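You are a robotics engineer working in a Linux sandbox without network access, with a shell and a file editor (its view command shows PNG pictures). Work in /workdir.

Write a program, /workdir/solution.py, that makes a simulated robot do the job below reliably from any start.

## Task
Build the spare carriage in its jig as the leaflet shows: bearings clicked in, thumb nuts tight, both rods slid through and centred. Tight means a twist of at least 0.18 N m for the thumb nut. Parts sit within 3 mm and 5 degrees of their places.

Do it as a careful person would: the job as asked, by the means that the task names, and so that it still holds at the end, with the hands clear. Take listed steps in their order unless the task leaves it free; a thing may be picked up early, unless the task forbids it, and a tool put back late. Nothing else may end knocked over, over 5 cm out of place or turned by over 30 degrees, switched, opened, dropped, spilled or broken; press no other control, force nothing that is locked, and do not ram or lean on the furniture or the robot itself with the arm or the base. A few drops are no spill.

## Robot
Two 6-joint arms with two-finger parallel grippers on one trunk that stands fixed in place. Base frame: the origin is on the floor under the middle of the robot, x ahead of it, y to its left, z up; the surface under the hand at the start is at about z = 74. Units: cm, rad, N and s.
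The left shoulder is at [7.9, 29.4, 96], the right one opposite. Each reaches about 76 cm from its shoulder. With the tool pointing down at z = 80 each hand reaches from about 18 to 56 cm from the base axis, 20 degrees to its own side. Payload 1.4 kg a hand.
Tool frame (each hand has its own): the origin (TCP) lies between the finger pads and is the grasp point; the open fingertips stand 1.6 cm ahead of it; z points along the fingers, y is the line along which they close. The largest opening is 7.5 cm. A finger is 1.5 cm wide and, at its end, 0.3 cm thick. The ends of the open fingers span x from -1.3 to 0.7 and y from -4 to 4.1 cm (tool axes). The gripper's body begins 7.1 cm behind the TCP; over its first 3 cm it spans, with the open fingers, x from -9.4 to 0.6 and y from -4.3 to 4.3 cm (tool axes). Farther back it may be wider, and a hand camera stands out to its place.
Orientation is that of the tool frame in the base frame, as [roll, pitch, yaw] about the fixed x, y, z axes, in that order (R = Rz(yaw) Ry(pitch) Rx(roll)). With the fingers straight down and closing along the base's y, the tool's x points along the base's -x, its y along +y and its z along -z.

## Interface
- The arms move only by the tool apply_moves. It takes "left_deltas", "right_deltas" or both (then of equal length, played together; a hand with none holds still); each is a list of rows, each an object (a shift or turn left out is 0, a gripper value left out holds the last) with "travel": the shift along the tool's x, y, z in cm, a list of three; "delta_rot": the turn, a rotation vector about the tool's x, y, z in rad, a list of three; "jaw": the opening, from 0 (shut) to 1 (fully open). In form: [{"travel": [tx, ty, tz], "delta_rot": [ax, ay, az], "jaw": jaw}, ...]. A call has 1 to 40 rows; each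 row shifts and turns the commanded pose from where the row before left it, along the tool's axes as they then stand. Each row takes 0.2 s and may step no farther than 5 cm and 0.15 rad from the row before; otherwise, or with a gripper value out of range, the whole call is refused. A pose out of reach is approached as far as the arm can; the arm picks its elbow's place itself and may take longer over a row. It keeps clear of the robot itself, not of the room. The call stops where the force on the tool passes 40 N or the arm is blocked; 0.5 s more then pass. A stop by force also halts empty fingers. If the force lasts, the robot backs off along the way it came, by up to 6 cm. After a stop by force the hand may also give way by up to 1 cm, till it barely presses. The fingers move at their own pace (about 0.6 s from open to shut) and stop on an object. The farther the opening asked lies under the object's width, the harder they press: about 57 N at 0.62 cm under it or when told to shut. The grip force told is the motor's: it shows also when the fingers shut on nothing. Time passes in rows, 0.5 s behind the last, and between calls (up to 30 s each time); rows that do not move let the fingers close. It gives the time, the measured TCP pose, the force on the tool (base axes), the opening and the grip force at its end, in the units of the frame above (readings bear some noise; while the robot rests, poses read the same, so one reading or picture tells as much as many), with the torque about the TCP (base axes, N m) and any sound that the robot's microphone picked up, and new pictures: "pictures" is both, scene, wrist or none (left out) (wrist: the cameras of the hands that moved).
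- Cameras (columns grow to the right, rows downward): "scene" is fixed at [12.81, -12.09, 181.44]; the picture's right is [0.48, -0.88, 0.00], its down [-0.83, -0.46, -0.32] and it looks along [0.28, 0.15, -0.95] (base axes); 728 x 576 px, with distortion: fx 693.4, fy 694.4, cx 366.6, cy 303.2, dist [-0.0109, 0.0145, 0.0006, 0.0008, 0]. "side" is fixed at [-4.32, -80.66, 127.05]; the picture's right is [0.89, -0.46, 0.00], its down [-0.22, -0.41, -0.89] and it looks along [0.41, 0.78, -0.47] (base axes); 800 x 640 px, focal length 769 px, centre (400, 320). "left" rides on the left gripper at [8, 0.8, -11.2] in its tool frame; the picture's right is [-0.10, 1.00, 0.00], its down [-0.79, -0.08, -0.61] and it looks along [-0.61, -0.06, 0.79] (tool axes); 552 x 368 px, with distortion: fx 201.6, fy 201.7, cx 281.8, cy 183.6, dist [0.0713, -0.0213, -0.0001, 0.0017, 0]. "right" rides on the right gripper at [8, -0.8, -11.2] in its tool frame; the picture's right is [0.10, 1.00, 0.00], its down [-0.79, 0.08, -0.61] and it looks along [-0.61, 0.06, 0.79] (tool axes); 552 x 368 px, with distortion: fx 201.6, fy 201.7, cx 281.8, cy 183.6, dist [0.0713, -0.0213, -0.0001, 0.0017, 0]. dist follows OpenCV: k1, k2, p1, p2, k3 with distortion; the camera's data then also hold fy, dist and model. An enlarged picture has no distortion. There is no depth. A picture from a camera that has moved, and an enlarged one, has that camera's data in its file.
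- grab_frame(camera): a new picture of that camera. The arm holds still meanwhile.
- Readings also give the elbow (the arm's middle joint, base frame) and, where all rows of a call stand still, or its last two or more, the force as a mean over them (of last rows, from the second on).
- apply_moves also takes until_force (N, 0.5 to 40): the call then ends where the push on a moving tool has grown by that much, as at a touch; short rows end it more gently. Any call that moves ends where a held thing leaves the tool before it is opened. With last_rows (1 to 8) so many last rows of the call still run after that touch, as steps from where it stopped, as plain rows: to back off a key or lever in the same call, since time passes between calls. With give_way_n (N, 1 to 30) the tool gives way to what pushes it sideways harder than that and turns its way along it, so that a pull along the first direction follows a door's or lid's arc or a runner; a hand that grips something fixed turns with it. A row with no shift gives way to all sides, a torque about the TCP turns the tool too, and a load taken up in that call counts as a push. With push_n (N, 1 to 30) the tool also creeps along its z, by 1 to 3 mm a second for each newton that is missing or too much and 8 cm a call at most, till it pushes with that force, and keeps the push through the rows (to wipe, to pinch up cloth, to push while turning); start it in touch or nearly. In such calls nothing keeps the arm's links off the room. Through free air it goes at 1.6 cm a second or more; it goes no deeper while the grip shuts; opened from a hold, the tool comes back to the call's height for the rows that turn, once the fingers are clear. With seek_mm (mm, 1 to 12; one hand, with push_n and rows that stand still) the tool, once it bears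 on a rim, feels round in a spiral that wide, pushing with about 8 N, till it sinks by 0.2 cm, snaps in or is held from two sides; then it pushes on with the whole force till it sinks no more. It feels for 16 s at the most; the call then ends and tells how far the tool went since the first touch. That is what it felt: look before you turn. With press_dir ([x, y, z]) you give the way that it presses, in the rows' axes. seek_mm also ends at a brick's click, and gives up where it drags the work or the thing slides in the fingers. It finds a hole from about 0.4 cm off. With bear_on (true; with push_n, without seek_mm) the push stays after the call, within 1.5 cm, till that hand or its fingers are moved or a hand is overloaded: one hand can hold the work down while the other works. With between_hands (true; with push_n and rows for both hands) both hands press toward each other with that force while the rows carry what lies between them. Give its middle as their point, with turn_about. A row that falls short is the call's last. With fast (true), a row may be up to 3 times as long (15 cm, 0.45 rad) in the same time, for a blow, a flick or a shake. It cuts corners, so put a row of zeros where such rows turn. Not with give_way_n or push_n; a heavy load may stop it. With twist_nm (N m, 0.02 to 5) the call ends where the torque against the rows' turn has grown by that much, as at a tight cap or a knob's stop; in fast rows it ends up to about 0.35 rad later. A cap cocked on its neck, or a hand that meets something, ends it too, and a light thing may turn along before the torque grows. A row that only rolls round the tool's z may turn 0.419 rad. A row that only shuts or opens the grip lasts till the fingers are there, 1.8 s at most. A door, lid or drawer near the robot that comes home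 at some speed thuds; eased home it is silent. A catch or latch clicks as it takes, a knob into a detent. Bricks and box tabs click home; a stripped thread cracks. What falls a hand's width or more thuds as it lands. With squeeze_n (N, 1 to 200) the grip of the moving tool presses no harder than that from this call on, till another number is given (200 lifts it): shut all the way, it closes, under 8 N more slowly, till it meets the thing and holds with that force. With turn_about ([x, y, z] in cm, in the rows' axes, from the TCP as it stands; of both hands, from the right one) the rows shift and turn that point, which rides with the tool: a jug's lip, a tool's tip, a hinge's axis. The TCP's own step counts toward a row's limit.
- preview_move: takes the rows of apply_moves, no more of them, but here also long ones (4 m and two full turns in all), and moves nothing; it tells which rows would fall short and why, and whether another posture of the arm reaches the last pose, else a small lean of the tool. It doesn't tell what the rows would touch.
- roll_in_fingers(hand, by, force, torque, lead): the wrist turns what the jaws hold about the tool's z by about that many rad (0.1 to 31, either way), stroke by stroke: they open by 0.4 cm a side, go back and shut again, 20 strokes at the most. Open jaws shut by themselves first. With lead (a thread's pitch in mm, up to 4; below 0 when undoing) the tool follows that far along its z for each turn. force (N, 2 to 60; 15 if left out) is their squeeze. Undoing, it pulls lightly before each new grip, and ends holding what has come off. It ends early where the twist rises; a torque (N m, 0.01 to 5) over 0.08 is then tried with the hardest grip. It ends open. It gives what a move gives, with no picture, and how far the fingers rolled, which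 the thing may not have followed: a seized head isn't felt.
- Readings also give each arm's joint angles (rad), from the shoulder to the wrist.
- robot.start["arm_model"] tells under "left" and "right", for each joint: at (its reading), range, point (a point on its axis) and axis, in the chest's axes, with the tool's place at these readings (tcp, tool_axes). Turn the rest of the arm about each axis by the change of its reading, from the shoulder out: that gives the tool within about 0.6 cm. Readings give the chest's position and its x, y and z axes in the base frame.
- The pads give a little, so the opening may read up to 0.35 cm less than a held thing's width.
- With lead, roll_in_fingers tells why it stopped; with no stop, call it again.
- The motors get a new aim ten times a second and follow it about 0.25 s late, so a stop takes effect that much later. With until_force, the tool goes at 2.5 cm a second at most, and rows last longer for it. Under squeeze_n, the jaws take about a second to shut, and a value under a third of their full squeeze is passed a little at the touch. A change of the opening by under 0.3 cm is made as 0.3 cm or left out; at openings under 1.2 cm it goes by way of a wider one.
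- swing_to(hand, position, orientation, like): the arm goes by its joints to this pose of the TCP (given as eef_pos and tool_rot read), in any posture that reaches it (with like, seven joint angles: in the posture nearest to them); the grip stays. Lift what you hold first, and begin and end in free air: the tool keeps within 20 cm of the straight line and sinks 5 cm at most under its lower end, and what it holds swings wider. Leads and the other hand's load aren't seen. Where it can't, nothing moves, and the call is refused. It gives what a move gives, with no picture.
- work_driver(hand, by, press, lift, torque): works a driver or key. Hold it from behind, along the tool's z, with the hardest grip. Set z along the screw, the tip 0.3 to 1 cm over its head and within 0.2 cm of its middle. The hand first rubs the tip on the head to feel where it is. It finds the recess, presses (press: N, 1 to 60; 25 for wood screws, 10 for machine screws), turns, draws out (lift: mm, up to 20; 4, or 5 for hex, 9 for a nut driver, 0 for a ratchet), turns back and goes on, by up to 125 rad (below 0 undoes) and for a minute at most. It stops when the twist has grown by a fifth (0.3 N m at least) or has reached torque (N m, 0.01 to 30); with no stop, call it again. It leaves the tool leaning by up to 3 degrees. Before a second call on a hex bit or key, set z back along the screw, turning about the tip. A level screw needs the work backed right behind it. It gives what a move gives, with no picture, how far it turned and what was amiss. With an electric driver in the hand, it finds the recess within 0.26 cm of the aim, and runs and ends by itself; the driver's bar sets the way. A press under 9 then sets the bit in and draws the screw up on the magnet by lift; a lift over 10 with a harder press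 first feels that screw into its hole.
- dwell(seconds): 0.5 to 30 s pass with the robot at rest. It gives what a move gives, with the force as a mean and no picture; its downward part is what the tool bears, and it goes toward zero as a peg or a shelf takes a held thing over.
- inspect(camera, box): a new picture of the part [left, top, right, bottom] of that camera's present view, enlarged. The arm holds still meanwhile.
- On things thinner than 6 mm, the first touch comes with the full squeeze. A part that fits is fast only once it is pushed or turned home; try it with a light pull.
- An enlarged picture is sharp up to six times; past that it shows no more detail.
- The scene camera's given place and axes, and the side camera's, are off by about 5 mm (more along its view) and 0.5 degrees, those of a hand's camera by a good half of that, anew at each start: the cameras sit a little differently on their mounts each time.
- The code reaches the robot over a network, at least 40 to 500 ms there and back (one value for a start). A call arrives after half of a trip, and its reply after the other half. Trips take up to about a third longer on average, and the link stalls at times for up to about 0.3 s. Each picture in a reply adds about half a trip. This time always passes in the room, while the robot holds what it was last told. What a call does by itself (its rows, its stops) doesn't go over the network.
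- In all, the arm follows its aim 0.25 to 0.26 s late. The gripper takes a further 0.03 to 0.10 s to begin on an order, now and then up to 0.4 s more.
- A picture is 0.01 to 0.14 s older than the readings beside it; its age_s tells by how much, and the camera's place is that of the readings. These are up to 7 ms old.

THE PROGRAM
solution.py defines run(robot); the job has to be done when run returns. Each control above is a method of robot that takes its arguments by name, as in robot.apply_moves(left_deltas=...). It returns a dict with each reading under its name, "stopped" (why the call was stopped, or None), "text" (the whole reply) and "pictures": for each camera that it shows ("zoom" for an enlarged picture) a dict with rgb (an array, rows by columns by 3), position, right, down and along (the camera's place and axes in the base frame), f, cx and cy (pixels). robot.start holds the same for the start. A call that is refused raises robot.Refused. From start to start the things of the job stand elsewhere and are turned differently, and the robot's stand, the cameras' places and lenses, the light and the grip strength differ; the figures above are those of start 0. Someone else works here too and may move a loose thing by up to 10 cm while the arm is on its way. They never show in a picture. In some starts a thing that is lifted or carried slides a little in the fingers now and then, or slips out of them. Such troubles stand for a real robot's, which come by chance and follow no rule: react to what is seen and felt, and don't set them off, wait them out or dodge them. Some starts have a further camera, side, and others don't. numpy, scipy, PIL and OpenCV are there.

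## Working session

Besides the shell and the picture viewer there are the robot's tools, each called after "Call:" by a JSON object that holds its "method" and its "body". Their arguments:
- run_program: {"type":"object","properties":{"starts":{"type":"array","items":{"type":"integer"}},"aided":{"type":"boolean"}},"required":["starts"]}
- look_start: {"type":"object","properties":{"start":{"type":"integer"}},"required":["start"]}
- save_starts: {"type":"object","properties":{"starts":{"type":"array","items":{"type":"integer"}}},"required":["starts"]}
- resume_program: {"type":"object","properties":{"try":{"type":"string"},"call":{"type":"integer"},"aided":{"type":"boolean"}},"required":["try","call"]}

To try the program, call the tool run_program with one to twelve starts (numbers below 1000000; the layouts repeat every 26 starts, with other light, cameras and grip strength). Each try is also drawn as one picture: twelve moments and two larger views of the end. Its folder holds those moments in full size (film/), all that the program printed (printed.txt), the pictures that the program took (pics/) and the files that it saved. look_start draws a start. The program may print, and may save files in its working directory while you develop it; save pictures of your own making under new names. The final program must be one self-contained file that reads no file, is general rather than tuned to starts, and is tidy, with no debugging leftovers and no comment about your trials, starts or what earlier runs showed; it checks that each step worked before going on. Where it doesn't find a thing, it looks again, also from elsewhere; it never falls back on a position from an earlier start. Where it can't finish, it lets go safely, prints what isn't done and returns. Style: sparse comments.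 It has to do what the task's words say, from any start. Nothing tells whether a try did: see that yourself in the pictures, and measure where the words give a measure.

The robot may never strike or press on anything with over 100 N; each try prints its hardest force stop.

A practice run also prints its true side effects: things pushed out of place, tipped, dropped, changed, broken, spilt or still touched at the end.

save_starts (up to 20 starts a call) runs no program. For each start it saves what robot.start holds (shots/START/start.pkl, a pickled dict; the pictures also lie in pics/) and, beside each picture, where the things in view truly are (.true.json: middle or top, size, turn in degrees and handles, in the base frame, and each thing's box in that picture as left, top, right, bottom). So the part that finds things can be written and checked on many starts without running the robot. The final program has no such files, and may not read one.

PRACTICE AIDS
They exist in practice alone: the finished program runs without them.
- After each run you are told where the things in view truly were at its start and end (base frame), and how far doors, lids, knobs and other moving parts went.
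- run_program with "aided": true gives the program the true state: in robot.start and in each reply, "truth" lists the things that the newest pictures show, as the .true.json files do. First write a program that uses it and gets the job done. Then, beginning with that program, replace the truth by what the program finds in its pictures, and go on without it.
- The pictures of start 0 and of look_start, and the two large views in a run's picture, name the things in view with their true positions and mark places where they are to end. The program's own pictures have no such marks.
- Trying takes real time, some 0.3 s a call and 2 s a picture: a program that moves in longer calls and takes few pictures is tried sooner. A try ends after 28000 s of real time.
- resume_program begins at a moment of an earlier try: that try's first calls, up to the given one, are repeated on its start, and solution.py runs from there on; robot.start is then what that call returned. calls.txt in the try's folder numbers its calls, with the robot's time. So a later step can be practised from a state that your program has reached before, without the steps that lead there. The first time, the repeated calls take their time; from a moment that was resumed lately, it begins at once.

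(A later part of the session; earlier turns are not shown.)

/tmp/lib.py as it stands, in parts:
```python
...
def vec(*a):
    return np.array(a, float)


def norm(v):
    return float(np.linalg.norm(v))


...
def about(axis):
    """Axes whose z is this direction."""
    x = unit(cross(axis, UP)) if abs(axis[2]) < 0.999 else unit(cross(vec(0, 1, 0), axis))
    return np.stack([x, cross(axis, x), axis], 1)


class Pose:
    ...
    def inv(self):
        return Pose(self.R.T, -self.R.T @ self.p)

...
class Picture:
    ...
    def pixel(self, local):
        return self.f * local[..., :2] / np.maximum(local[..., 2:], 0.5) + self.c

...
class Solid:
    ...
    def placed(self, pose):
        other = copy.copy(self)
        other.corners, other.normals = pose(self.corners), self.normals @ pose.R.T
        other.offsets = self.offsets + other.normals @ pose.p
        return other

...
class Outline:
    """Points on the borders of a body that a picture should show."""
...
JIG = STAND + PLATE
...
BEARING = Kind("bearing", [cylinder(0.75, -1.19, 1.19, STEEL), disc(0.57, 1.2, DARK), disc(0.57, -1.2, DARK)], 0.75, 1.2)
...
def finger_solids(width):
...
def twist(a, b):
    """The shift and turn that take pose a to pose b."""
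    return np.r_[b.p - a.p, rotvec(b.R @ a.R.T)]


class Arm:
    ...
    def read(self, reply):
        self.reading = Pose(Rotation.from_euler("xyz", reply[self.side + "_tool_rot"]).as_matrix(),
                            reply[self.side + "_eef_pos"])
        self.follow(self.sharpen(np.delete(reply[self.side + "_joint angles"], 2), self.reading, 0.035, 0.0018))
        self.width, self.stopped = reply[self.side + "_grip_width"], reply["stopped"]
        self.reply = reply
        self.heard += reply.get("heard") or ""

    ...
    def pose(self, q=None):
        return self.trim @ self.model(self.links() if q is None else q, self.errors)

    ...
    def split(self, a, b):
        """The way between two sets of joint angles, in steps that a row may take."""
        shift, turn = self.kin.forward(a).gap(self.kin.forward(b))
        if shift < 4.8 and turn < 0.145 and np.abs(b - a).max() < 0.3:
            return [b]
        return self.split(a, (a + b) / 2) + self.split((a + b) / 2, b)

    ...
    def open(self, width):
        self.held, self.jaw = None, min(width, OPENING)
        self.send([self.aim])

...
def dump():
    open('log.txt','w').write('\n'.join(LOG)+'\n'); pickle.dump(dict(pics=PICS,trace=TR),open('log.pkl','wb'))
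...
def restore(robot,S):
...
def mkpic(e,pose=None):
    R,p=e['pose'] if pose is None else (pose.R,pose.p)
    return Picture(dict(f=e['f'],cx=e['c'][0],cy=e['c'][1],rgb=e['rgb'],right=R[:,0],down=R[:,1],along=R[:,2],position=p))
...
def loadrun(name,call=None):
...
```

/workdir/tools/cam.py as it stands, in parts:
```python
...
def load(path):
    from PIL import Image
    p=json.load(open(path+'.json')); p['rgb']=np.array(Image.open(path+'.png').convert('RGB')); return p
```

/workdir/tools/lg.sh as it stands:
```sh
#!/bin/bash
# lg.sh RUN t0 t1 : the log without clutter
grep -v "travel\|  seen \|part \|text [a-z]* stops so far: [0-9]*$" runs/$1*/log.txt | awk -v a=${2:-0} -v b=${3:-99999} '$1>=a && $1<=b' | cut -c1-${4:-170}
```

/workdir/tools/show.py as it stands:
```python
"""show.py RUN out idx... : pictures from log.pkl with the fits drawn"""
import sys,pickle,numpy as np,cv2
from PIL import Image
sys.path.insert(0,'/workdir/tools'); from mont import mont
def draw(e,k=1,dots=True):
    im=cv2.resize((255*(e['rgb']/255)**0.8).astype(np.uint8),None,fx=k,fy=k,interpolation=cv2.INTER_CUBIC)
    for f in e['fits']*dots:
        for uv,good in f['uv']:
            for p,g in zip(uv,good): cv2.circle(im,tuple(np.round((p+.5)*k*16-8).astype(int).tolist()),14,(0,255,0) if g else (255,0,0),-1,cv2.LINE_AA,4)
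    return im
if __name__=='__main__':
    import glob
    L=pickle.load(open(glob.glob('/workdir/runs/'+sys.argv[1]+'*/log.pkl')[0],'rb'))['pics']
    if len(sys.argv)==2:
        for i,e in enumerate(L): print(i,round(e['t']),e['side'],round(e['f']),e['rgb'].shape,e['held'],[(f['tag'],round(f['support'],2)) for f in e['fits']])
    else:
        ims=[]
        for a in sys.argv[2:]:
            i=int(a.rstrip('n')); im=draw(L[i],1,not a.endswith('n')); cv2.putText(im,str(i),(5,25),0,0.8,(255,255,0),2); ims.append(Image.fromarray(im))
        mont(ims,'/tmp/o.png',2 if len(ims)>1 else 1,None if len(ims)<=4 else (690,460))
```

View /workdir/runs/022_start4165/film.png

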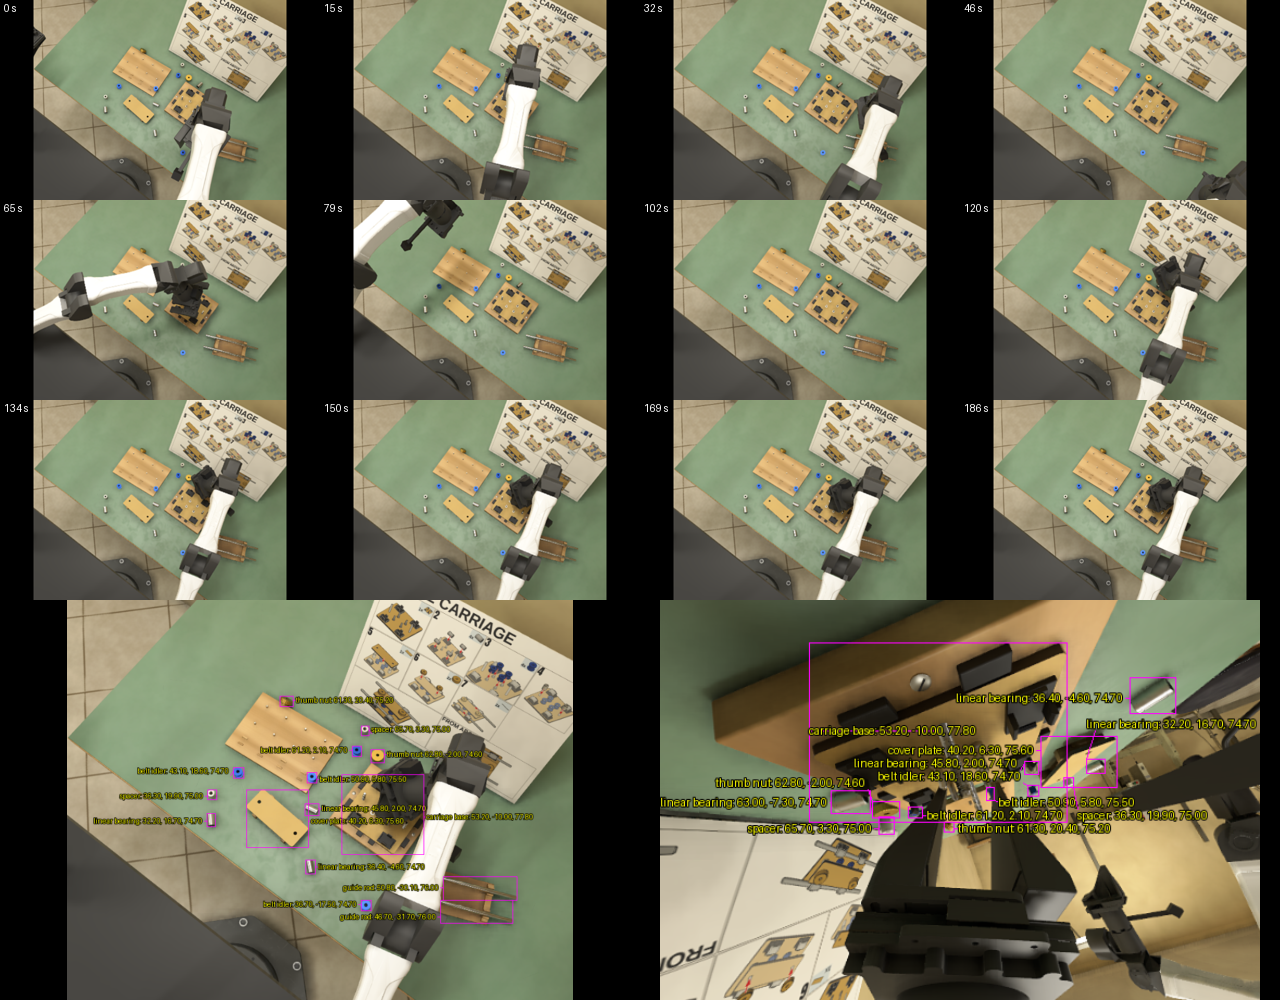

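```bash
cd /workdir; cat > /tmp/s1.py <<'P'
import pickle,glob,numpy as np,re
np.set_printoptions(precision=2,suppress=True,linewidth=200)
rows=[]
for r in sorted(glob.glob('runs/02[12]_*/log.pkl')):
    T=pickle.load(open(r,'rb'))['trace']; pickle.dump(T,open(r.replace('log.pkl','trace.pkl'),'wb'))
    L=open(r.replace('.pkl','.txt')).read().split('\n')
    stops={int(l.split()[0]) for l in L if 'passed its limit' in l and 'text' in l}
    last={}
    for t in T:
        p=last.get(t['side']); last[t['side']]=t
        if p is not None and t['aim'][2]<0.75:
            rows.append((r[14:18],t['t'],round(t['t']) in stops,p['q'][2],t['aim'][2],t['q'][2],np.linalg.norm(t['F']),t['F'][0],t['n']))
import collections
print('bins of aim q2; straightening moves: n, stops, F median/max, q2-aim median/max')
for lo in np.arange(0.2,0.75,0.05):
    for d,name in ((1,'straighten'),(-1,'bend')):
        s=[r for r in rows if lo<=r[4]<lo+0.05 and d*(r[3]-r[4])>0.02]
        ok=[r for r in s if not r[2]]
        if s: print('%.2f %-10s n %3d stops %2d'%(lo,name,len(s),len(s)-len(ok)), ('F %.0f %.0f  lag %.3f %.3f minq %.2f'%(np.median([r[6] for r in ok]),max(r[6] for r in ok),np.median([r[5]-r[4] for r in ok]),max(r[5]-r[4] for r in ok),min(r[5] for r in ok))) if ok else '', sorted({r[0] for r in s if r[2]}))
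for r in rows:
    if r[2]: print(r[0],'%.0f from %.2f aim %.2f got %.2f F %.0f'%(r[1],*r[3:7]),r[8])
P
python /tmp/s1.py
```

```text
bins of aim q2; straightening moves: n, stops, F median/max, q2-aim median/max
0.25 straighten n   6 stops  2 F 8 9  lag 0.084 0.127 minq 0.30 ['3125', '4171']
0.30 straighten n   9 stops  4 F 8 36  lag 0.038 0.122 minq 0.34 ['4165']
0.35 straighten n  21 stops 10 F 5 20  lag 0.060 0.099 minq 0.31 ['3125', '4165']
0.40 straighten n  28 stops  0 F 8 27  lag 0.014 0.089 minq 0.33 []
0.45 straighten n  27 stops  1 F 10 23  lag 0.022 0.079 minq 0.38 ['3130']
0.45 bend       n   6 stops  0 F 9 15  lag -0.002 0.036 minq 0.41 []
0.50 straighten n  51 stops  0 F 10 15  lag 0.014 0.065 minq 0.41 []
0.50 bend       n   4 stops  0 F 3 12  lag 0.003 0.014 minq 0.49 []
0.55 straighten n 115 stops  0 F 12 16  lag 0.012 0.066 minq 0.44 []
0.55 bend       n   7 stops  0 F 13 14  lag -0.017 0.179 minq 0.50 []
0.60 straighten n  70 stops  0 F 12 17  lag 0.015 0.056 minq 0.57 []
0.60 bend       n  15 stops  0 F 13 16  lag -0.015 0.014 minq 0.58 []
0.65 straighten n  82 stops  0 F 13 17  lag 0.017 0.061 minq 0.57 []
0.65 bend       n  28 stops  0 F 7 15  lag -0.018 0.017 minq 0.60 []
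0.70 straighten n  64 stops  0 F 11 16  lag 0.017 0.066 minq 0.67 []
0.70 bend       n  46 stops  0 F 13 16  lag -0.007 0.068 minq 0.66 []
3125 518 from 0.46 aim 0.28 got 0.49 F 12 4
3125 524 from 0.47 aim 0.37 got 0.50 F 11 3
3125 532 from 0.48 aim 0.39 got 0.50 F 8 3
3125 539 from 0.47 aim 0.37 got 0.50 F 5 3
3130 607 from 0.52 aim 0.47 got 0.57 F 13 2
4165 127 from 0.48 aim 0.35 got 0.52 F 4 4
4165 133 from 0.52 aim 0.36 got 0.51 F 15 5
4165 139 from 0.51 aim 0.36 got 0.52 F 4 5
4165 145 from 0.52 aim 0.32 got 0.49 F 3 5
4165 150 from 0.49 aim 0.35 got 0.50 F 2 5
4165 156 from 0.50 aim 0.32 got 0.49 F 3 5
4165 162 from 0.49 aim 0.36 got 0.52 F 6 4
4165 168 from 0.52 aim 0.35 got 0.48 F 3 5
4165 174 from 0.48 aim 0.35 got 0.52 F 8 4
4165 179 from 0.52 aim 0.35 got 0.51 F 14 4
4165 185 from 0.51 aim 0.36 got 0.49 F 1 4
4171 359 from 0.44 aim 0.28 got 0.41 F 2 12
```

```bash
cd /workdir; python tools/show.py 022_start4165 | tail -8; cat tools/show2.py | head -30
```

```text
22 83 left 425 (372, 552, 3) None []
23 88 left 420 (372, 552, 3) None []
24 88 left 425 (372, 552, 3) None []
25 110 right 636 (372, 552, 3) None [('glimpse', 0.75), ('seen', 0.99)]
26 110 right 1223 (372, 552, 3) None [('measure', 0.42)]
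27 110 right 211 (372, 552, 3) None [('glimpse', 0.97), ('seen', 0.99), ('seen', 0.88), ('seen', 0.74)]
28 120 right 646 (372, 552, 3) None [('glimpse', 0.83), ('seen', 0.68), ('seen', 0.44)]
29 125 right 1219 (372, 552, 3) None [('measure', 0.16)]
import sys,pickle,glob,numpy as np,cv2
from PIL import Image
sys.path.insert(0,'/workdir/tools'); from mont import mont; from show import draw
ims=[];C={}
for a in sys.argv[1:]:
    r,a=a.split(':')
    if r not in C: C[r]=pickle.load(open(glob.glob('/workdir/runs/*'+r+'*/log.pkl')[-1] if '_' in r else sorted(glob.glob('/workdir/runs/*start'+r+'/log.pkl'))[-1],'rb'))['pics']
    i=int(a.rstrip('n')); im=draw(C[r][i],1,not a.endswith('n')); cv2.putText(im,r+':'+str(i),(5,25),0,0.7,(255,255,0),2); ims.append(Image.fromarray(im))
mont(ims,'/tmp/o.png',2 if len(ims)<=4 else 3,None if len(ims)<=4 else (500,337))
```

```bash
cd /workdir; python tools/show2.py 4165:25 4165:26 4165:28 4165:29; grep "  seen" runs/022_start4165/log.txt | cut -c1-150
```

```text
   110 c53   seen nut [62.51  0.86 74.65] [0. 0. 1.] [ 0.85  0.99 98.    1.94]
   110 c55   seen nut [62.62  0.9  74.65] [0. 0. 1.] [ 0.78  0.99 73.    1.86]
   110 c55   seen idler [61.16  5.06 74.7 ] [0. 0. 1.] [  0.86   0.88 129.     1.84]
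   110 c55   seen bearing [63.54 -4.48 74.75] [ 0.99 -0.13  0.  ] [ 0.41  0.74 72.    1.07]
   120 c57   seen nut [62.51 -0.08 74.99] [ 0.06 -0.27  0.96] [  0.74   0.68 104.     1.52]
   120 c57   seen bearing [63.06 -4.66 74.87] [ 0.97 -0.21  0.1 ] [ 0.62  0.44 82.    1.15]
```

View /tmp/o.png

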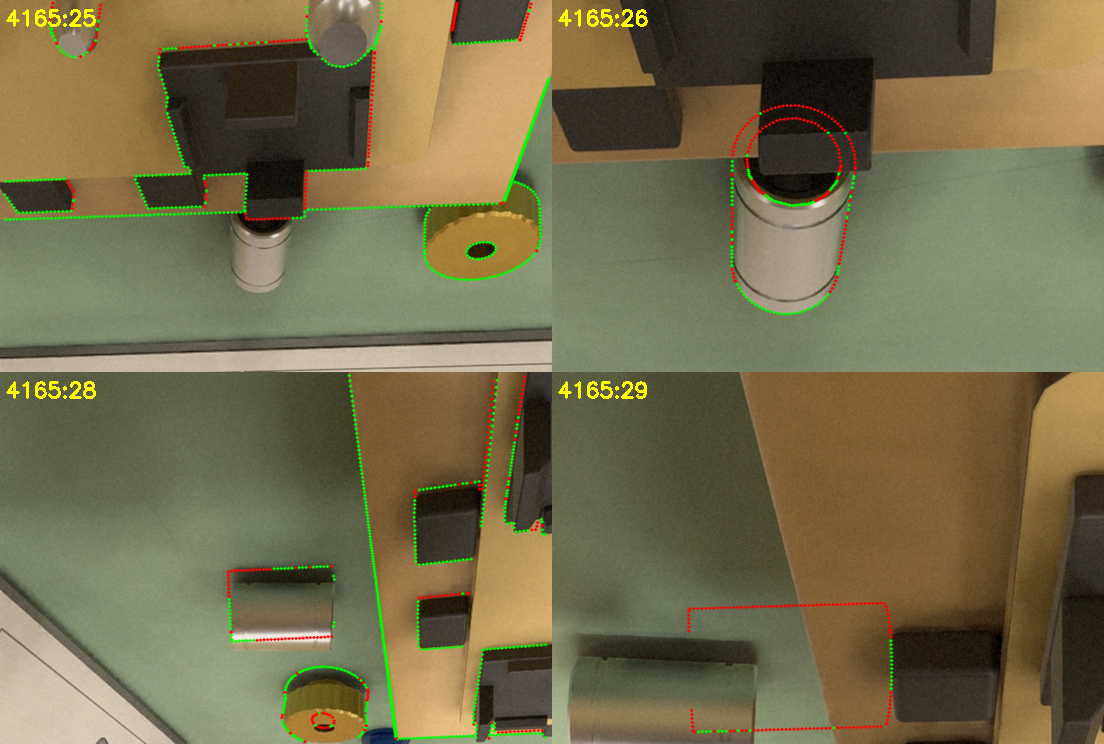

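```bash
cd /workdir; cat tools/load.py; cat > /tmp/s2.py <<'P'
exec(open('/tmp/lib.py').read())
from PIL import Image
job,pics,L=loadrun('022_start4165',49)
L=pickle.load(open('runs/022_start4165/log.pkl','rb'))
ims=[]
for i in (28,29):
    e=L['pics'][i]; pic=mkpic(e); pic.hand=(finger_solids(e['width']),Pose(*e['eye']).inv())
    o=Outline(pic,JIG+[s.placed(job.jig.inv()@Pose(about(vec(.985,-.17,0)),[63.2,-4.7,74.75])) for s in BEARING.solids],pic.pose.inv()@job.jig,[pic.hand])
    im=e['rgb'].copy()
    for u in pic.pixel((pic.pose.inv()@job.jig)(o.points)): cv2.circle(im,(int(u[0]),int(u[1])),1,(255,0,0),-1)
    ims.append(im); print(e['links'],pic.pose.p,e['f'],e['c'])
Image.fromarray(np.hstack(ims)).save('/tmp/o.png')
np.set_printoptions(precision=3)
for t in L['trace']:
    if 119<t['t']<128: print(t['t'],t['q'],t['aim'])
P
python /tmp/s2.py
```

```text
def mkpic(e,pose=None):
    R,p=e['pose'] if pose is None else (pose.R,pose.p)
    return Picture(dict(f=e['f'],cx=e['c'][0],cy=e['c'][1],rgb=e['rgb'],right=R[:,0],down=R[:,1],along=R[:,2],position=p))
def load10(n):
    L=pickle.load(open(f'/workdir/runs/010_start{n}/log.pkl','rb')); jig=Pose(*L[-1]['jig']); out=[]
    for side in('left','right'):
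        a=Arm.__new__(Arm); a.kin=Kinematics(side,vec(6,30 if side=='left' else -30,96)); a.side=side
        a.errors=[e for e in L if e['tag']=='cal' and e['side']==side][-1]['errors']
        for e in L:
            if e.get('side')==side and 'rgb' in e:
                pic=mkpic(e,a.model(e['q'],a.errors)@Pose(*e['eye'])); pic.tint=vec(-.16,-.2); pic.tag=e['tag']; pic.side=side; pic.hand=(finger_solids(e['width']),Pose(*e['eye']).inv()); out.append(pic)
    return jig,out
def loadrun(name,call=None):
    import glob
    d=glob.glob('/workdir/runs/'+name+'*')[0]
    L=pickle.load(open(d+'/log.pkl','rb')); pics=[]
    for i,e in enumerate(L['pics']):
        pic=mkpic(e); pic.tint=e['tint']; pic.links=e['links']; pic.side=e['side']; pic.eye=Pose(*e['eye']); pic.hand=(finger_solids(e['width']),pic.eye.inv()); pic.e=e; pic.n=i; pics.append(pic)
    PICS[:]=[dict(fits=[]) for _ in pics]
    S=pickle.load(open(d+'/states.pkl','rb'))
    job,extra=restore(None,S[call or min(S)])
    return job,pics,L
[ 0.25  1.16  0.77  0.64  0.91 -0.85] [ 60.28 -18.39  83.71] 646.4 [246.5 521.3]
[ 0.25  1.35  0.49  0.83  0.92 -0.98] [ 61.3  -18.61  81.02] 1218.6 [173.4 529.6]
119.5 [ 0.245  1.158  0.773  0.635  0.908 -0.855] [ 0.234  1.181  0.769  0.645  0.891 -0.874]
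122.6 [ 0.255  1.303  0.536  0.801  0.924 -0.986] [ 0.264  1.365  0.457  0.882  0.944 -1.   ]
125.1 [ 0.255  1.338  0.483  0.82   0.927 -0.981] [ 0.264  1.366  0.486  0.852  0.944 -0.964]
127.0 [ 0.254  1.347  0.524  0.827  0.924 -0.982] [ 0.255  1.395  0.354  0.975  0.927 -0.981]
```

View /tmp/o.png

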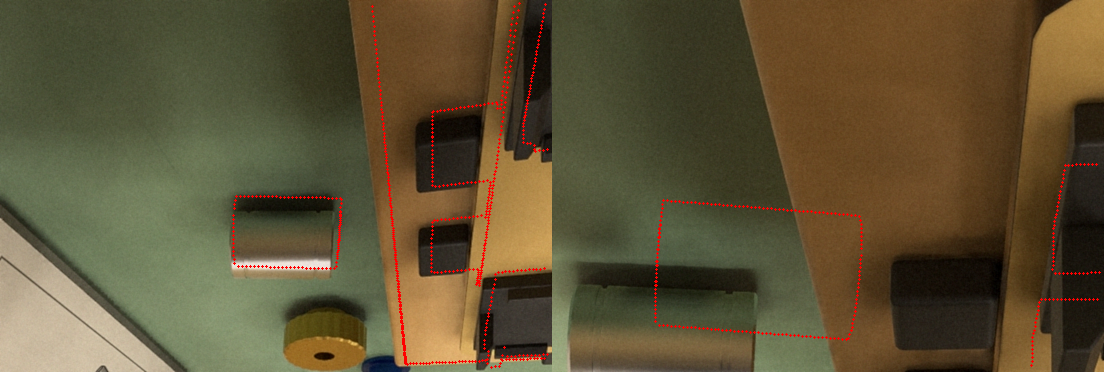

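```bash
cd /workdir; ls runs/022_start4165/pics | tail -6; for f in $(ls runs/022_start4165/pics/*.json | tail -2); do cat $f | tr -d ' \n' | cut -c1-500; echo; done; sed -n 55,66p runs/022_start4165/calls.txt | cut -c1-220; grep -c SURPRISE runs/022*/log.txt; grep -h SURPRISE runs/022*/log.txt | cut -c1-150 | head -30
```

```text
068_zoom.json
068_zoom.png
071_zoom.json
071_zoom.png
075_zoom.json
075_zoom.png
{"position":[60.02,-21.04,84.51],"right":[-0.9626,0.2297,-0.1439],"down":[-0.1228,0.1037,0.987],"along":[0.2417,0.9677,-0.0716],"f":646.4,"cx":246.5,"cy":521.3,"age_s":0.016}

{"position":[61.08,-21.06,81.86],"right":[-0.9803,0.1354,-0.1438],"down":[-0.1209,0.1648,0.9789],"along":[0.1562,0.977,-0.1452],"f":1218.6,"cx":173.4,"cy":529.6,"age_s":0.015}

55 111.6 s inspect
56 119.5 s apply_moves
57 119.9 s inspect
58 122.6 s apply_moves
59 123.7 s swing_to
60 125.1 s apply_moves
61 125.5 s inspect
62 127.0 s apply_moves
63 128.0 s swing_to
64 129.9 s dwell
65 131.0 s swing_to
66 132.9 s apply_moves
runs/022_start4162/log.txt:0
runs/022_start4163/log.txt:0
runs/022_start4165/log.txt:1
runs/022_start4169/log.txt:3
runs/022_start4170/log.txt:0
runs/022_start4171/log.txt:1
runs/022_start4176/log.txt:0
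runs/022_start4178/log.txt:1
runs/022_start4182/log.txt:1
   123 c58 SURPRISE [0 1 2 3 4 5] [0.002, 0.035, -0.063, 0.065, 0.009, 0.003] [ 0.25  1.3   0.54  0.8   0.92 -0.99]
  1452 c899 SURPRISE [1 2 3 4] [-0.016, -0.003, -0.061, 0.0] [0.48 0.82 1.43 0.24 1.78 0.36]
  1905 c1170 SURPRISE [0 1 2 3 4 5] [0.002, -0.05, 0.143, -0.049, -0.003, -0.003] [0.14 0.88 0.44 1.48 1.54 0.1 ]
  2283 c1363 SURPRISE [0 1 2 3 4 5] [0.002, -0.014, 0.065, -0.026, 0.004, 0.001] [-0.14  0.9   0.51  1.31  1.51  0.05]
   354 c234 SURPRISE [0 1 2 3 4 5] [0.005, 0.055, -0.11, 0.171, 0.003, -0.021] [0.74 1.42 0.41 0.54 2.08 0.54]
   625 c350 SURPRISE [0 1 2 3 4 5] [0.001, -0.041, 0.082, -0.041, 0.001, -0.002] [-0.13  0.93  0.48  1.31  1.54 -0.  ]
  1459 c833 SURPRISE [0 1 2 3 4 5] [0.003, -0.044, 0.092, -0.039, -0.001, 0.005] [0.19 0.77 0.57 1.44 1.59 0.09]
```

```bash
cd /workdir; cat > /tmp/s3.py <<'P'
exec(open('/tmp/lib.py').read())
import glob
rows=[]
for d in sorted(glob.glob('runs/022_*/log.pkl')):
    S=pickle.load(open(d.replace('log.pkl','states.pkl'),'rb')); job,_=restore(None,S[min(S)])
    P=pickle.load(open(d,'rb'))['pics']
    for i,e in enumerate(P):
        for f in e['fits']:
            if f['tag'] in('sight','glimpse') and i>24 and f['support']>0.6:
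                cam=Pose(*e['pose']); real=job.jig@Pose(*f['pose']).inv(); tcp=Pose(*e['eye']).inv()
                tw=twist(cam@tcp,real@tcp); rows.append((e['links'][2],norm(tw[:3]),norm(tw[3:])*57,d[14:18],e['t'],f['tag']))
    del P
a=np.array([r[:3] for r in rows])
for lo,hi in((0,.5),(.5,.6),(.6,.7),(.7,.9),(.9,1.2),(1.2,3)):
    s=a[(a[:,0]>=lo)&(a[:,0]<hi)]
    if len(s): print(lo,hi,len(s),'shift',np.percentile(s[:,1],[50,90,100]),'deg',np.percentile(s[:,2],[50,90,100]))
print([('%.2f %.2f %.1f %s %.0f %s'%r) for r in rows if r[0]<0.58 or r[1]>1.0][:40])
P
python /tmp/s3.py
```

```text
0.5 0.6 11 shift [0.14 0.27 0.35] deg [0.25 0.46 0.5 ]
0.6 0.7 18 shift [0.16 0.31 0.35] deg [0.36 0.84 0.96]
0.7 0.9 32 shift [0.12 0.23 0.32] deg [0.35 0.64 0.95]
0.9 1.2 127 shift [0.12 0.29 0.64] deg [0.25 0.48 0.91]
1.2 3 62 shift [0.14 0.43 0.64] deg [0.29 0.55 0.78]
['0.53 0.14 0.3 4170 1882 sight', '0.54 0.10 0.3 4170 1930 sight', '0.57 0.06 0.2 4170 1933 sight', '0.57 0.26 0.3 4171 352 sight', '0.57 0.07 0.3 4182 996 sight', '0.54 0.35 0.5 4182 1757 sight']
```

```bash
cd /workdir; tools/lg.sh 022_start4163 80 480 175 | grep -v "glimpse\|sight\|register\|held bearing" | cut -c1-150 | head -120
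```

```text
    88 c51 plan bearing [65.98 -0.37 74.85] [-0.67  0.74  0.08] left margin None merit 2.89 z [ 0.61 -0.47 -0.64] y [0.61 0.79 0.  ]
    91 c54 measure bearing 0.44 246 [-0.21  0.17 -0.27] [-0.7   0.71  0.11]
    93 c55 plan bearing [54.96  6.82 74.84] [ 1.    0.02 -0.08] left margin 1.00 merit 2.23 z [ 0.02 -0.69 -0.72] y [1.   0.02 0.  ]
    99 c57 refit parts board [0.81] 200 own 0.80 199 [-0.05 -0.13 -0.01 -0.03  0.01 -1.08]
    99 c57 plan bearing [54.98  6.63 74.75] [ 1.    0.02 -0.  ] left margin 1.00 merit 2.18 z [ 0.01 -0.69 -0.72] y [1.   0.02 0.  ]
   102 c60 measure bearing 0.60 159 [-0.02  0.04 -0.13] [ 1.    0.03 -0.  ]
   108 c64 at grip [ 0.07 -0.02 -0.  ]
   109 c65 shut 2.35 of 2.40
   111 c67 CHECKPOINT held call 67
   120 c73 line up [ 0.16  0.02 -1.44]
   125 c77 on clip [-0.03  0.03 -0.19]
   129 c79 CHECKPOINT let go call 79
   129 c80 seen at bearing [0.65 0.4 ] 78 [-0.01 -0.08 -0.16 -0.62 -0.14 -1.45]
   129 c80 click left 35.00 63.05
   136 c85 press 6  [ 0.15 -0.08  0.19] [-6.7, 4.5, 8.5]
   137 c86 press 14  [ 0.3  -0.05  0.55] [-8.4, 3.0, 16.4]
   139 c87    text left heard: snap
   139 c87 press 16 snap [ 0.32 -0.07  0.6 ] [-3.3, -0.6, 20.6]
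   142 c89 CHECKPOINT bearing call 89
   142 c89 plan bearing [66.88 19.97 74.75] [0.09 1.   0.  ] left margin 1.00 merit 1.94 z [ 0.69 -0.06 -0.72] y [0.09 1.   0.  ]
   145 c91 plan bearing [66.97 19.72 74.75] [0.04 1.   0.  ] left margin 1.00 merit 1.87 z [ 0.69 -0.03 -0.72] y [0.04 1.   0.  ]
   148 c94 measure bearing 0.85 177 [ 0.08 -0.18 -0.33] [ 0.08  1.   -0.01]
   153 c98 at grip [-0.06  0.03 -0.07]
   154 c99 shut 2.35 of 2.40
   156 c101 CHECKPOINT held call 101
   163 c107 line up [ 0.05  0.1  -1.68]
   171 c114 on clip [-0.04 -0.01 -0.35]
   174 c116 CHECKPOINT let go call 116
   174 c117 seen at bearing [0.5  0.68] 125 [-0.07 -0.08  0.58 -0.62 -0.33 -0.63]
   174 c117 click right 25.00 58.46
   195 c127 press 6  [-0.19 -0.06 -0.24] [-2.6, -0.2, 7.9]
   196 c128 press 14  [-0.11 -0.03 -0.07] [-5.1, 0.3, 15.9]
   198 c129 press 16  [-0.19 -0.04  0.01] [0.9, 2.8, 20.5]
   199 c130 press 18  [-0.07  0.01  0.17] [0.2, 1.9, 23.0]
   201 c131 press 20  [-0.01  0.03  0.27] [-1.3, 2.2, 23.4]
   202 c132 press 22  [-0.    0.04  0.31] [-4.3, 0.3, 26.0]
   204 c133 press 24  [0.07 0.06 0.47] [-1.1, 1.4, 28.5]
   205 c134    text right stopped in row 4 (right hand): the arm was blocked (hand on something outside); the commanded pose is now the measured one
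   209 c138 seen at bearing [0.62 0.61] 153 [ 0.17  0.16  0.07  4.67 -0.52 -1.44]
   209 c138 NOT DONE bearing
   209 c138 plan bearing [57.5  -8.97 77.42] [-0.01  1.    0.08] right margin 1.00 merit 1.87 z [ 0.5   0.01 -0.87] y [-0.01  1.    0.  ]
   211 c141 measure bearing 0.73 111 [-0.2   0.01  0.16] [-0.09  0.98  0.16]
   211 c141 plan bearing [57.29 -8.96 77.53] [-0.09  0.98  0.16] right margin 1.00 merit 1.79 z [ 0.57  0.05 -0.82] y [-0.09  1.    0.  ]
   214 c144 measure bearing 0.90 107 [ 0.42  0.03 -0.23] [-0.03  0.99  0.11]
   219 c147 at grip [ 0.08  0.02 -0.  ]
   220 c148    text right heard: snap
   220 c148 shut 2.35 of 2.40
   222 c150 CHECKPOINT held call 150
   227 c156 line up [ 0.6   0.25 -1.15]
   229 c159 line up [-0.2  -0.   -1.26]
   240 c168 on clip [0.17 0.08 0.14]
   242 c170 CHECKPOINT let go call 170
   242 c171 seen at bearing [0.37 0.7 ] 178 [ 0.07 -0.13  0.54  1.28 -1.68  0.08]
   242 c171 click right 25.00 58.46
   251 c177 press 6  [-0.01 -0.1  -0.45] [-3.5, -1.3, 9.9]
   252 c178 press 14  [ 0.08 -0.05 -0.29] [1.3, 2.0, 17.9]
   253 c179 press 16  [-0.18 -0.01 -0.18] [-5.0, -0.6, 18.1]
   255 c180 press 18  [-0.16 -0.   -0.13] [-3.2, 0.2, 22.0]
   256 c181 press 20  [-0.12  0.01 -0.07] [-4.2, 0.2, 24.0]
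   258 c182 press 22  [0.04 0.09 0.14] [-2.5, 1.8, 25.7]
   259 c183 press 24  [0.12 0.16 0.45] [-4.1, -0.4, 26.8]
   260 c184    text right stopped in row 4 (right hand): the arm was blocked (hand on something outside); the commanded pose is now the measured one
   264 c188 seen at bearing [0.44 0.45] 141 [ 0.03  0.07 -0.07  0.55 -0.42  0.52]
   264 c188 click right 25.00 58.46
   274 c196 press 6  [ 0.1   0.04 -0.41] [1.4, -0.5, 10.8]
   276 c197 press 14  [ 0.16  0.07 -0.21] [-2.1, 0.9, 16.2]
   277 c198 press 16  [-0.05  0.09 -0.11] [-0.4, 1.6, 20.5]
   279 c199 press 18  [-0.04  0.12 -0.03] [-7.7, -1.0, 21.4]
   280 c200 press 20  [0.05 0.2  0.12] [-2.9, 0.1, 23.4]
   282 c201 press 22  [0.13 0.24 0.22] [-2.3, 2.3, 26.2]
   283 c202 press 24  [0.23 0.26 0.57] [-7.6, -1.0, 26.8]
   284 c203    text right stopped in row 4 (right hand): the arm was blocked (hand on something outside); the commanded pose is now the measured one
   288 c206 NOT DONE bearing
   288 c206 plan bearing [57.33 -9.13 77.35] [-0.04  1.    0.  ] right margin 1.00 merit 1.93 z [ 0.64  0.02 -0.77] y [-0.04  1.    0.  ]
   291 c209 measure bearing 0.57 111 [-0.44 -0.18  0.17] [-0.01  1.   -0.06]
   291 c210 plan bearing [66.76 -0.06 74.85] [-0.55  0.83 -0.08] left margin None merit 2.78 z [ 0.53 -0.56 -0.64] y [0.72 0.69 0.  ]
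   308 c214 plan bearing [66.11 -0.47 74.9 ] [-0.65  0.75  0.13] left margin None merit 2.54 z [ 0.5  -0.58 -0.64] y [0.76 0.66 0.  ]
   311 c217 measure bearing 0.52 231 [-0.26  0.31 -0.23] [-0.66  0.74  0.12]
   317 c222 at grip [-0.07  0.04 -0.3 ]
   319 c224 shut 1.38 of 1.50
   321 c226 stage [40.5  -6.03 76.05] [0.   0.97 0.25]
   335 c233 plan bearing [40.54 -7.15 74.75] [0.01 1.   0.  ] right margin 1.00 merit 2.37 z [ 0.26 -0.   -0.97] y [0.01 1.   0.  ]
   350 c237 plan bearing [40.69 -6.87 74.75] [0. 1. 0.] right margin 1.00 merit 2.37 z [ 0.26 -0.   -0.97] y [0. 1. 0.]
   353 c240 measure bearing 0.85 177 [-0.13  0.03 -0.01] [-0.01  1.    0.02]
   357 c243 at grip [ 0.02 -0.03  0.  ]
   358 c244 shut 2.35 of 2.40
   360 c246 stage [40.66 -7.01 75.92] [-0.01  1.    0.01]
   370 c252 plan bearing [40.57 -7.06 74.75] [-0.01  1.    0.  ] right margin 1.00 merit 2.37 z [ 0.26  0.   -0.97] y [-0.01  1.    0.  ]
   374 c254 plan bearing [41.62 -7.14 74.75] [0. 1. 0.] right margin 1.00 merit 2.36 z [ 0.26 -0.   -0.97] y [0. 1. 0.]
   377 c257 measure bearing 0.84 129 [-0.11  0.04  0.14] [-0.  1. -0.]
   381 c260 at grip [-0.06 -0.05 -0.06]
   382 c261 shut 2.32 of 2.40
   384 c263 CHECKPOINT held call 263
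   390 c269 line up [ 0.1  -0.02 -1.56]
   403 c278 on clip [-1.3  -0.26 -1.02]
   404 c281 line up [ 0.13 -0.11 -0.84]
   415 c290 on clip [-1.18 -0.2  -0.74]
   417 c293 line up [ 0.45  0.01 -0.8 ]
   419 c296 line up [ 0.45 -0.05 -0.87]
   421 c299 line up [ 0.13  0.14 -0.65]
   432 c308 on clip [0.4  0.13 0.01]
   439 c312 CHECKPOINT let go call 312
   439 c313 seen at bearing [0.57 0.3 ] 127 [ 0.01 -0.15  0.03  0.18 -0.    0.28]
   439 c313 click right 25.00 58.46
   447 c319 press 6  [0.58 0.3  0.76] [0.1, 0.4, 9.3]
   448 c320 press 14  [0.72 0.37 0.99] [0.9, 2.2, 18.7]
   450 c321 press 16  [0.75 0.38 1.07] [-1.6, 1.7, 20.2]
   451 c322 press 18  [0.74 0.38 1.11] [-1.2, 3.2, 21.9]
   452 c323 press 20  [0.83 0.44 1.24] [-3.2, 2.1, 24.1]
   454 c324 press 22  [0.85 0.45 1.34] [-1.0, 1.7, 26.9]
   455 c325 press 24  [0.88 0.47 1.53] [-4.8, -0.3, 28.0]
   457 c326    text right stopped in row 4 (right hand): the arm was blocked (hand on something outside); the commanded pose is now the measured one
   461 c330 seen at bearing [0.54 0.55] 124 [ 0.01 -0.08 -0.02 -0.32  0.03  1.36]
   461 c330 click right 25.00 58.46
   467 c335 press 6  [0.58 0.25 1.35] [0.9, 0.5, 5.1]
   468 c336 press 14  [0.58 0.25 1.86] [0.6, 3.1, 17.8]
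   470 c337 press 16  [0.67 0.29 2.31] [-2.3, 1.4, 20.5]
   471 c338 press 18  [0.77 0.35 2.48] [0.3, 1.7, 23.4]
   473 c339 press 20  [0.87 0.41 2.66] [-2.7, 0.6, 23.3]
   474 c340 press 22  [0.94 0.47 2.73] [-2.6, 2.6, 26.3]
```

```bash
cd /workdir; for r in runs/022_*; do [ -f $r/log.txt ] && { echo "== $r"; grep -E "on clip|seen at bearing|heard: snap|NOT DONE bearing|  *click|CHECKPOINT (idler)" $r/log.txt | awk '/CHECKPOINT idler/{exit} {print}' | sed -E 's/ c[0-9]+ / /; s/  +/ /g; s/text (left|right) heard: //; s/seen at bearing/S/; s/on clip/C/' | awk '{ if ($2=="C") printf "\n%s", $0; else {$1=""; printf " |%s", $0}}' | cut -c1-200 | head -7; echo; }; done
```

```text
== runs/022_start4162

 187 C [ 0.1 0.04 -0.16] | S [0.76 0.62] 118 [-0.05 -0.09 0.12 -0.29 -0.44 -0.31] | click right 15.00 52.54 | snap
 237 C [-0.03 -0.02 0.03] | S [0.82 0.48] 152 [-0.1 -0.02 0.05 0.47 1.6 0.33] | click right 10.00 50.31 | snap
 289 C [-0.04 -0.01 -0.02] | S [0.86 0.85] 146 [-0.13 -0.07 0.14 -0.27 -3.84 -0.11] | click right 5.00 45.54 | snap
 348 C [ 0.06 -0. -0.19] | S [0.81 0.58] 149 [-0.08 -0.06 -0.11 0.69 0.15 0.35] | click right 5.00 42.95 | snap

== runs/022_start4163

 125 C [-0.03 0.03 -0.19] | S [0.65 0.4 ] 78 [-0.01 -0.08 -0.16 -0.62 -0.14 -1.45] | click left 35.00 63.05 | snap
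 171 C [-0.04 -0.01 -0.35] | S [0.5 0.68] 125 [-0.07 -0.08 0.58 -0.62 -0.33 -0.63] | click right 25.00 58.46 | S [0.62 0.61] 153 [ 0.17 0.16 0.07 4.67 -0.52 -1.44] | NOT DONE bearing | snap
 240 C [0.17 0.08 0.14] | S [0.37 0.7 ] 178 [ 0.07 -0.13 0.54 1.28 -1.68 0.08] | click right 25.00 58.46 | S [0.44 0.45] 141 [ 0.03 0.07 -0.07 0.55 -0.42 0.52] | click right 25.00 58.46 | NOT DONE bea
 403 C [-1.3 -0.26 -1.02]
 415 C [-1.18 -0.2 -0.74]
 432 C [0.4 0.13 0.01] | S [0.57 0.3 ] 127 [ 0.01 -0.15 0.03 0.18 -0. 0.28] | click right 25.00 58.46 | S [0.54 0.55] 124 [ 0.01 -0.08 -0.02 -0.32 0.03 1.36] | click right 25.00 58.46 | NOT DONE beari

== runs/022_start4165

== runs/022_start4169

 128 C [ 0.08 0. -0.05] | S [0.72 0.57] 90 [-0.01 -0. -0.05 0.82 -0.03 -0.36] | click left 44.00 64.48 | S [0.74 0.4 ] 108 [-0.04 -0.06 -0. 0.14 0.18 -1.06] | click left 44.00 64.48 | NOT DONE bearing
 434 C [ 0.11 0.04 -0.11] | S [0.61 0.81] 99 [ 0.04 -0.04 0.34 1.42 -0.05 2.02] | click right 44.00 64.79 | snap | stopped in row 4 (right hand): the arm was blocked (hand on something outside); the c
 546 C [-0.11 0.05 -0.52]
 557 C [ 0.04 -0.04 -0.13] | S [0.69 0.44] 112 [ 0.01 0.04 -0.02 -0.6 -1.17 -1.46] | click left 25.00 57.48 | snap
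 651 C [-0.17 0.09 -0.29] | S [0.68 0.47] 114 [-0.08 0.06 0.07 -0.04 -0.04 -0.16] | click right 25.00 57.56 | snap

== runs/022_start4170

 114 C [-0.02 -0.02 -0.02] | S [0.67 0.37] 97 [ 0.02 0.05 0.06 -0.12 -0.09 -0.28] | click left 35.00 64.09 | snap
 242 C [-0. 0.03 -0.05] | S [0.73 0.69] 144 [ 0.04 -0.04 0.16 0.51 -0.22 -0.27] | click left 44.00 66.75 | S [0.69 0.48] 117 [-0.01 -0.11 0.07 0.25 0.13 0.93] | click left 44.00 66.75 | NOT DONE beari
 295 C [-0.05 0.05 -0.14] | S [0.51 0.31] 127 [-0.12 -0.02 -0.07 -0.2 -0.34 -0.45] | click left 44.00 66.75 | S [0.7 0.55] 115 [0.11 0.05 0.05 0.49 0.16 1.12] | click left 44.00 66.75 | NOT DONE beari
 349 C [-0.1 -0. -0.11] | S [0.71 0.72] 126 [-0.14 -0. 0.15 0.07 0.01 -0.01] | click left 44.00 66.75 | S [0.67 0.58] 123 [ 0.01 -0.03 0.08 0.38 -0.04 0.66] | click left 44.00 66.75 | NOT DONE bearing
 405 C [-0.12 0.06 -0.37] | S [0.71 0.7 ] 125 [-0.03 -0.03 0.05 0.77 0.07 2.62] | click left 44.00 66.75 | S [0.67 0.51] 118 [-0.02 0.11 0.12 -0.07 -0.08 0.1 ] | click left 44.00 66.75 | NOT DONE bear
 465 C [-0.03 0.07 -0.13] | S [0.79 0.53] 150 [-0.07 -0.01 0.06 0.37 0.27 0.38] | click left 44.00 66.75 | snap

== runs/022_start4171

 155 C [-0.18 -0.11 -0.45] | S [0.53 0.25] 95 [-0.1 0.03 -0.15 -1.15 0.06 0.6 ] | click right 40.00 67.15 | S [0.65 0.63] 145 [-0.04 0.09 -0.1 2.88 -0.28 1.53] | click right 40.00 67.15 | NOT DONE bea
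 260 C [-0.38 0.2 -1.24]
 274 C [-0.89 0.39 -0.79]
 290 C [-0.43 0.19 -1.16] | S [0.78 0.39] 67 [ 0.01 0.01 -0.07 0.64 0.03 -5.19] | click left 47.00 67.49 | S [0.75 0.68] 81 [-0.03 -0.12 0.02 0.08 0.24 0.09] | click left 47.00 67.49 | snap
 380 C [-0.08 0.05 -0.29] | S [0.74 0.48] 141 [-0.06 0.07 -0.11 -1.25 -0.01 -0.95] | click right 35.00 64.04 | snap
 447 C [-0.07 0.04 -0.17] | S [0.61 0.62] 105 [ 0.03 -0.04 0.18 0.45 0.1 -0. ] | click left 30.00 60.36 | snap

== runs/022_start4176

 120 C [ 0. 0.05 -0.1 ] | S [0.74 0.73] 111 [ 0.09 -0.07 0.14 0.73 -0.14 0.2 ] | click left 20.00 56.79 | snap
 175 C [-0.11 0.01 -0.11] | S [0.66 0.68] 121 [-0.04 0. 0.11 0.11 0.09 -0.61] | click right 20.00 58.05 | snap
 234 C [-0.04 0.01 -0.13] | S [0.74 0.47] 115 [-0.13 0.02 0.15 -0.28 -1.05 -0.43] | click left 5.00 49.82 | snap
 286 C [-0.08 0.08 -0.18] | S [0.76 0.64] 104 [-0.01 -0.04 0.08 0.67 -0.89 1.03] | click left 15.00 53.54 | snap

== runs/022_start4178

 138 C [0.1 0.05 0.06] | S [0.55 0.58] 110 [ 0.07 -0. 0.05 0.83 1. -0.73] | click right 30.00 58.64 | snap
 240 C [-0.04 -0.02 -0.16] | S [0.63 0.15] 99 [-0.02 -0.02 -0.11 -0.3 -0.25 -0.73] | click right 25.00 56.29 | snap
 293 C [-0.05 -0.05 -0.12] | S [0.76 0.61] 114 [-0.1 -0.05 0.07 -0.56 0.36 -0.72] | click right 15.00 51.52 | snap
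 352 C [0.04 0.01 0.04] | S [0.82 0.82] 138 [-0.05 -0. 0.08 -0.3 -3.65 -0.52] | click right 5.00 48.83 | snap

== runs/022_start4182

 141 C [ 0.08 -0.05 -0.06] | S [0.73 0.58] 107 [-0.1 0.07 -0.18 0.46 0.9 0.68] | click left 25.00 58.85 | snap
 188 C [ 0.01 -0.02 -0.07] | S [0.63 0.61] 123 [-0.09 0.02 0.05 -0.56 0.04 -0.69] | click left 35.00 61.79 | snap
 268 C [-0. 0.02 -0.32] | S [0.76 0.75] 120 [-0.04 -0.02 0.16 1.12 0.28 0.6 ] | click left 10.00 51.63 | snap
 319 C [ 0.11 0.05 -0.08] | S [0.7 0.52] 115 [-0.14 -0.09 0.11 -0.31 -0.59 -0.33] | click left 20.00 54.95 | snap
```

```bash
cd /workdir; python tools/show.py 022_start4163 | awk '$2>=155 && $2<=232'
```

```text
38 156 left 1214 (372, 552, 3) bearing [('held', 0.9)]
39 161 left 211 (372, 552, 3) bearing [('sight', 0.91)]
40 161 left 1214 (372, 552, 3) bearing [('held', 0.87)]
41 163 left 1107 (372, 552, 3) bearing [('held', 0.84), ('reg', 0.85)]
42 163 left 294 (372, 552, 3) bearing [('reg', 0.85)]
43 174 left 1219 (372, 552, 3) None [('seated', 0.68)]
44 188 right 296 (372, 552, 3) None [('sight', 0.9)]
45 209 right 1218 (372, 552, 3) None [('seated', 0.62)]
46 211 right 614 (372, 552, 3) None [('glimpse', 0.73)]
47 211 right 1220 (372, 552, 3) None [('measure', 0.73)]
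48 214 right 1216 (372, 552, 3) None [('measure', 0.9)]
49 222 right 1214 (372, 552, 3) bearing [('held', 0.65)]
50 225 right 311 (372, 552, 3) bearing [('sight', 0.13)]
51 225 right 1214 (372, 552, 3) bearing [('held', 0.53)]
52 227 right 1214 (372, 552, 3) bearing [('held', 0.64), ('reg', 0.15)]
53 227 right 364 (372, 552, 3) bearing [('reg', 0.15)]
54 229 right 1215 (372, 552, 3) bearing [('held', 0.64), ('reg', 0.12)]
55 229 right 352 (372, 552, 3) bearing [('reg', 0.12)]
```

```bash
cd /workdir; python tools/show2.py 4163:41 4163:43 4163:45 4163:48 4163:49 4163:50; for s in 4169 4170 4171; do echo == $s; grep -E "press |click |blocked|snap|NOT DONE|pop" runs/022_start$s/log.txt | awk '$1<480' | cut -c1-100 | sed -E 's/ c[0-9]+ / /; s/  +/ /g' | awk '/press (14|18|22)/{next} {print}' | head -24; done
```

```text
== 4169
 132 click left 44.00 64.48
 140 press 6 [-0.14 0.04 -0.2 ] [-2.3, 0.8, 8.5]
 142 text left stopped in row 4 (left hand): the arm was blocked (hand on something outside
 145 click left 44.00 64.48
 153 press 6 [ 0.03 -0.06 -0.14] [-2.0, 0.0, 9.2]
 155 text left stopped in row 4 (left hand): the arm was blocked (hand on something outside
 159 NOT DONE bearing
 438 click right 44.00 64.79
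 445 press 6 [-0.08 -0.05 -0.08] [-2.5, 0.8, 8.5]
 448 text right heard: snap | stopped in row 4 (right hand): the arm was blocked (hand on 
== 4170
 118 click left 35.00 64.09
 127 press 6 [ 0.07 -0.12 0.03] [2.6, -2.0, 9.4]
 130 text left heard: snap
 130 press 16 snap [ 0.21 -0.16 0.42] [-1.3, -1.4, 20.2]
 245 click left 44.00 66.75
 252 press 6 [-0.09 0.12 -0.03] [1.8, -2.6, 9.3]
 254 text left stopped in row 4 (left hand): the arm was blocked (hand on something outsid
 258 click left 44.00 66.75
 266 press 6 [ 0.11 -0.09 0.13] [0.9, -1.0, 10.0]
 268 text left stopped in row 4 (left hand): the arm was blocked (hand on something outsid
 272 NOT DONE bearing
 299 click left 44.00 66.75
 306 press 6 [ 0.06 -0.03 0.13] [-2.5, 0.2, 8.8]
 308 text left stopped in row 4 (left hand): the arm was blocked (hand on something outsid
 311 click left 44.00 66.75
 318 press 6 [ 0.11 -0.09 0.25] [-1.9, -1.0, 8.4]
 321 text left stopped in row 4 (left hand): the arm was blocked (hand on something outsid
 324 NOT DONE bearing
 352 click left 44.00 66.75
 360 press 6 [-0.09 0.09 -0.01] [0.4, -2.0, 9.7]
 362 text left stopped in row 4 (left hand): the arm was blocked (hand on something outsid
 366 click left 44.00 66.75
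 374 press 6 [ 0.08 -0.05 0.13] [1.8, -1.6, 10.3]
 376 text left stopped in row 4 (left hand): the arm was blocked (hand on something outsid
== 4171
 158 click right 40.00 67.15
 167 press 6 [-0.03 0.11 0.13] [6.6, 4.9, 10.4]
 170 text right stopped in row 4 (right hand): the arm was blocked (hand on something outs
 175 click right 40.00 67.15
 183 press 6 [ 0.01 -0.03 0.09] [6.7, 6.2, 11.0]
 186 text right stopped in row 4 (right hand): the arm was blocked (hand on something outs
 190 NOT DONE bearing
 298 click left 47.00 67.49
 309 press 6 [ 0.6 -0.08 0.46] [2.0, -2.4, 9.6]
 311 text left stopped in row 4 (left hand): the arm was blocked (hand on something outsid
 315 click left 47.00 67.49
 326 text left heard: snap
 326 press 6 snap [0.18 0.21 0.34] [3.7, -4.9, 9.0]
 383 click right 35.00 64.04
 404 press 6 [0.27 0.02 0.36] [-2.6, -1.4, 9.7]
 407 text right heard: snap
 407 press 16 snap [0.57 0.1 1. ] [1.0, 0.9, 20.5]
 451 click left 30.00 60.36
 458 press 6 [ 0.17 -0.1 0.26] [0.1, -0.9, 9.2]
 461 text left heard: snap
 461 press 16 snap [ 0.35 -0.19 0.7 ] [-9.4, 4.7, 19.5]
```

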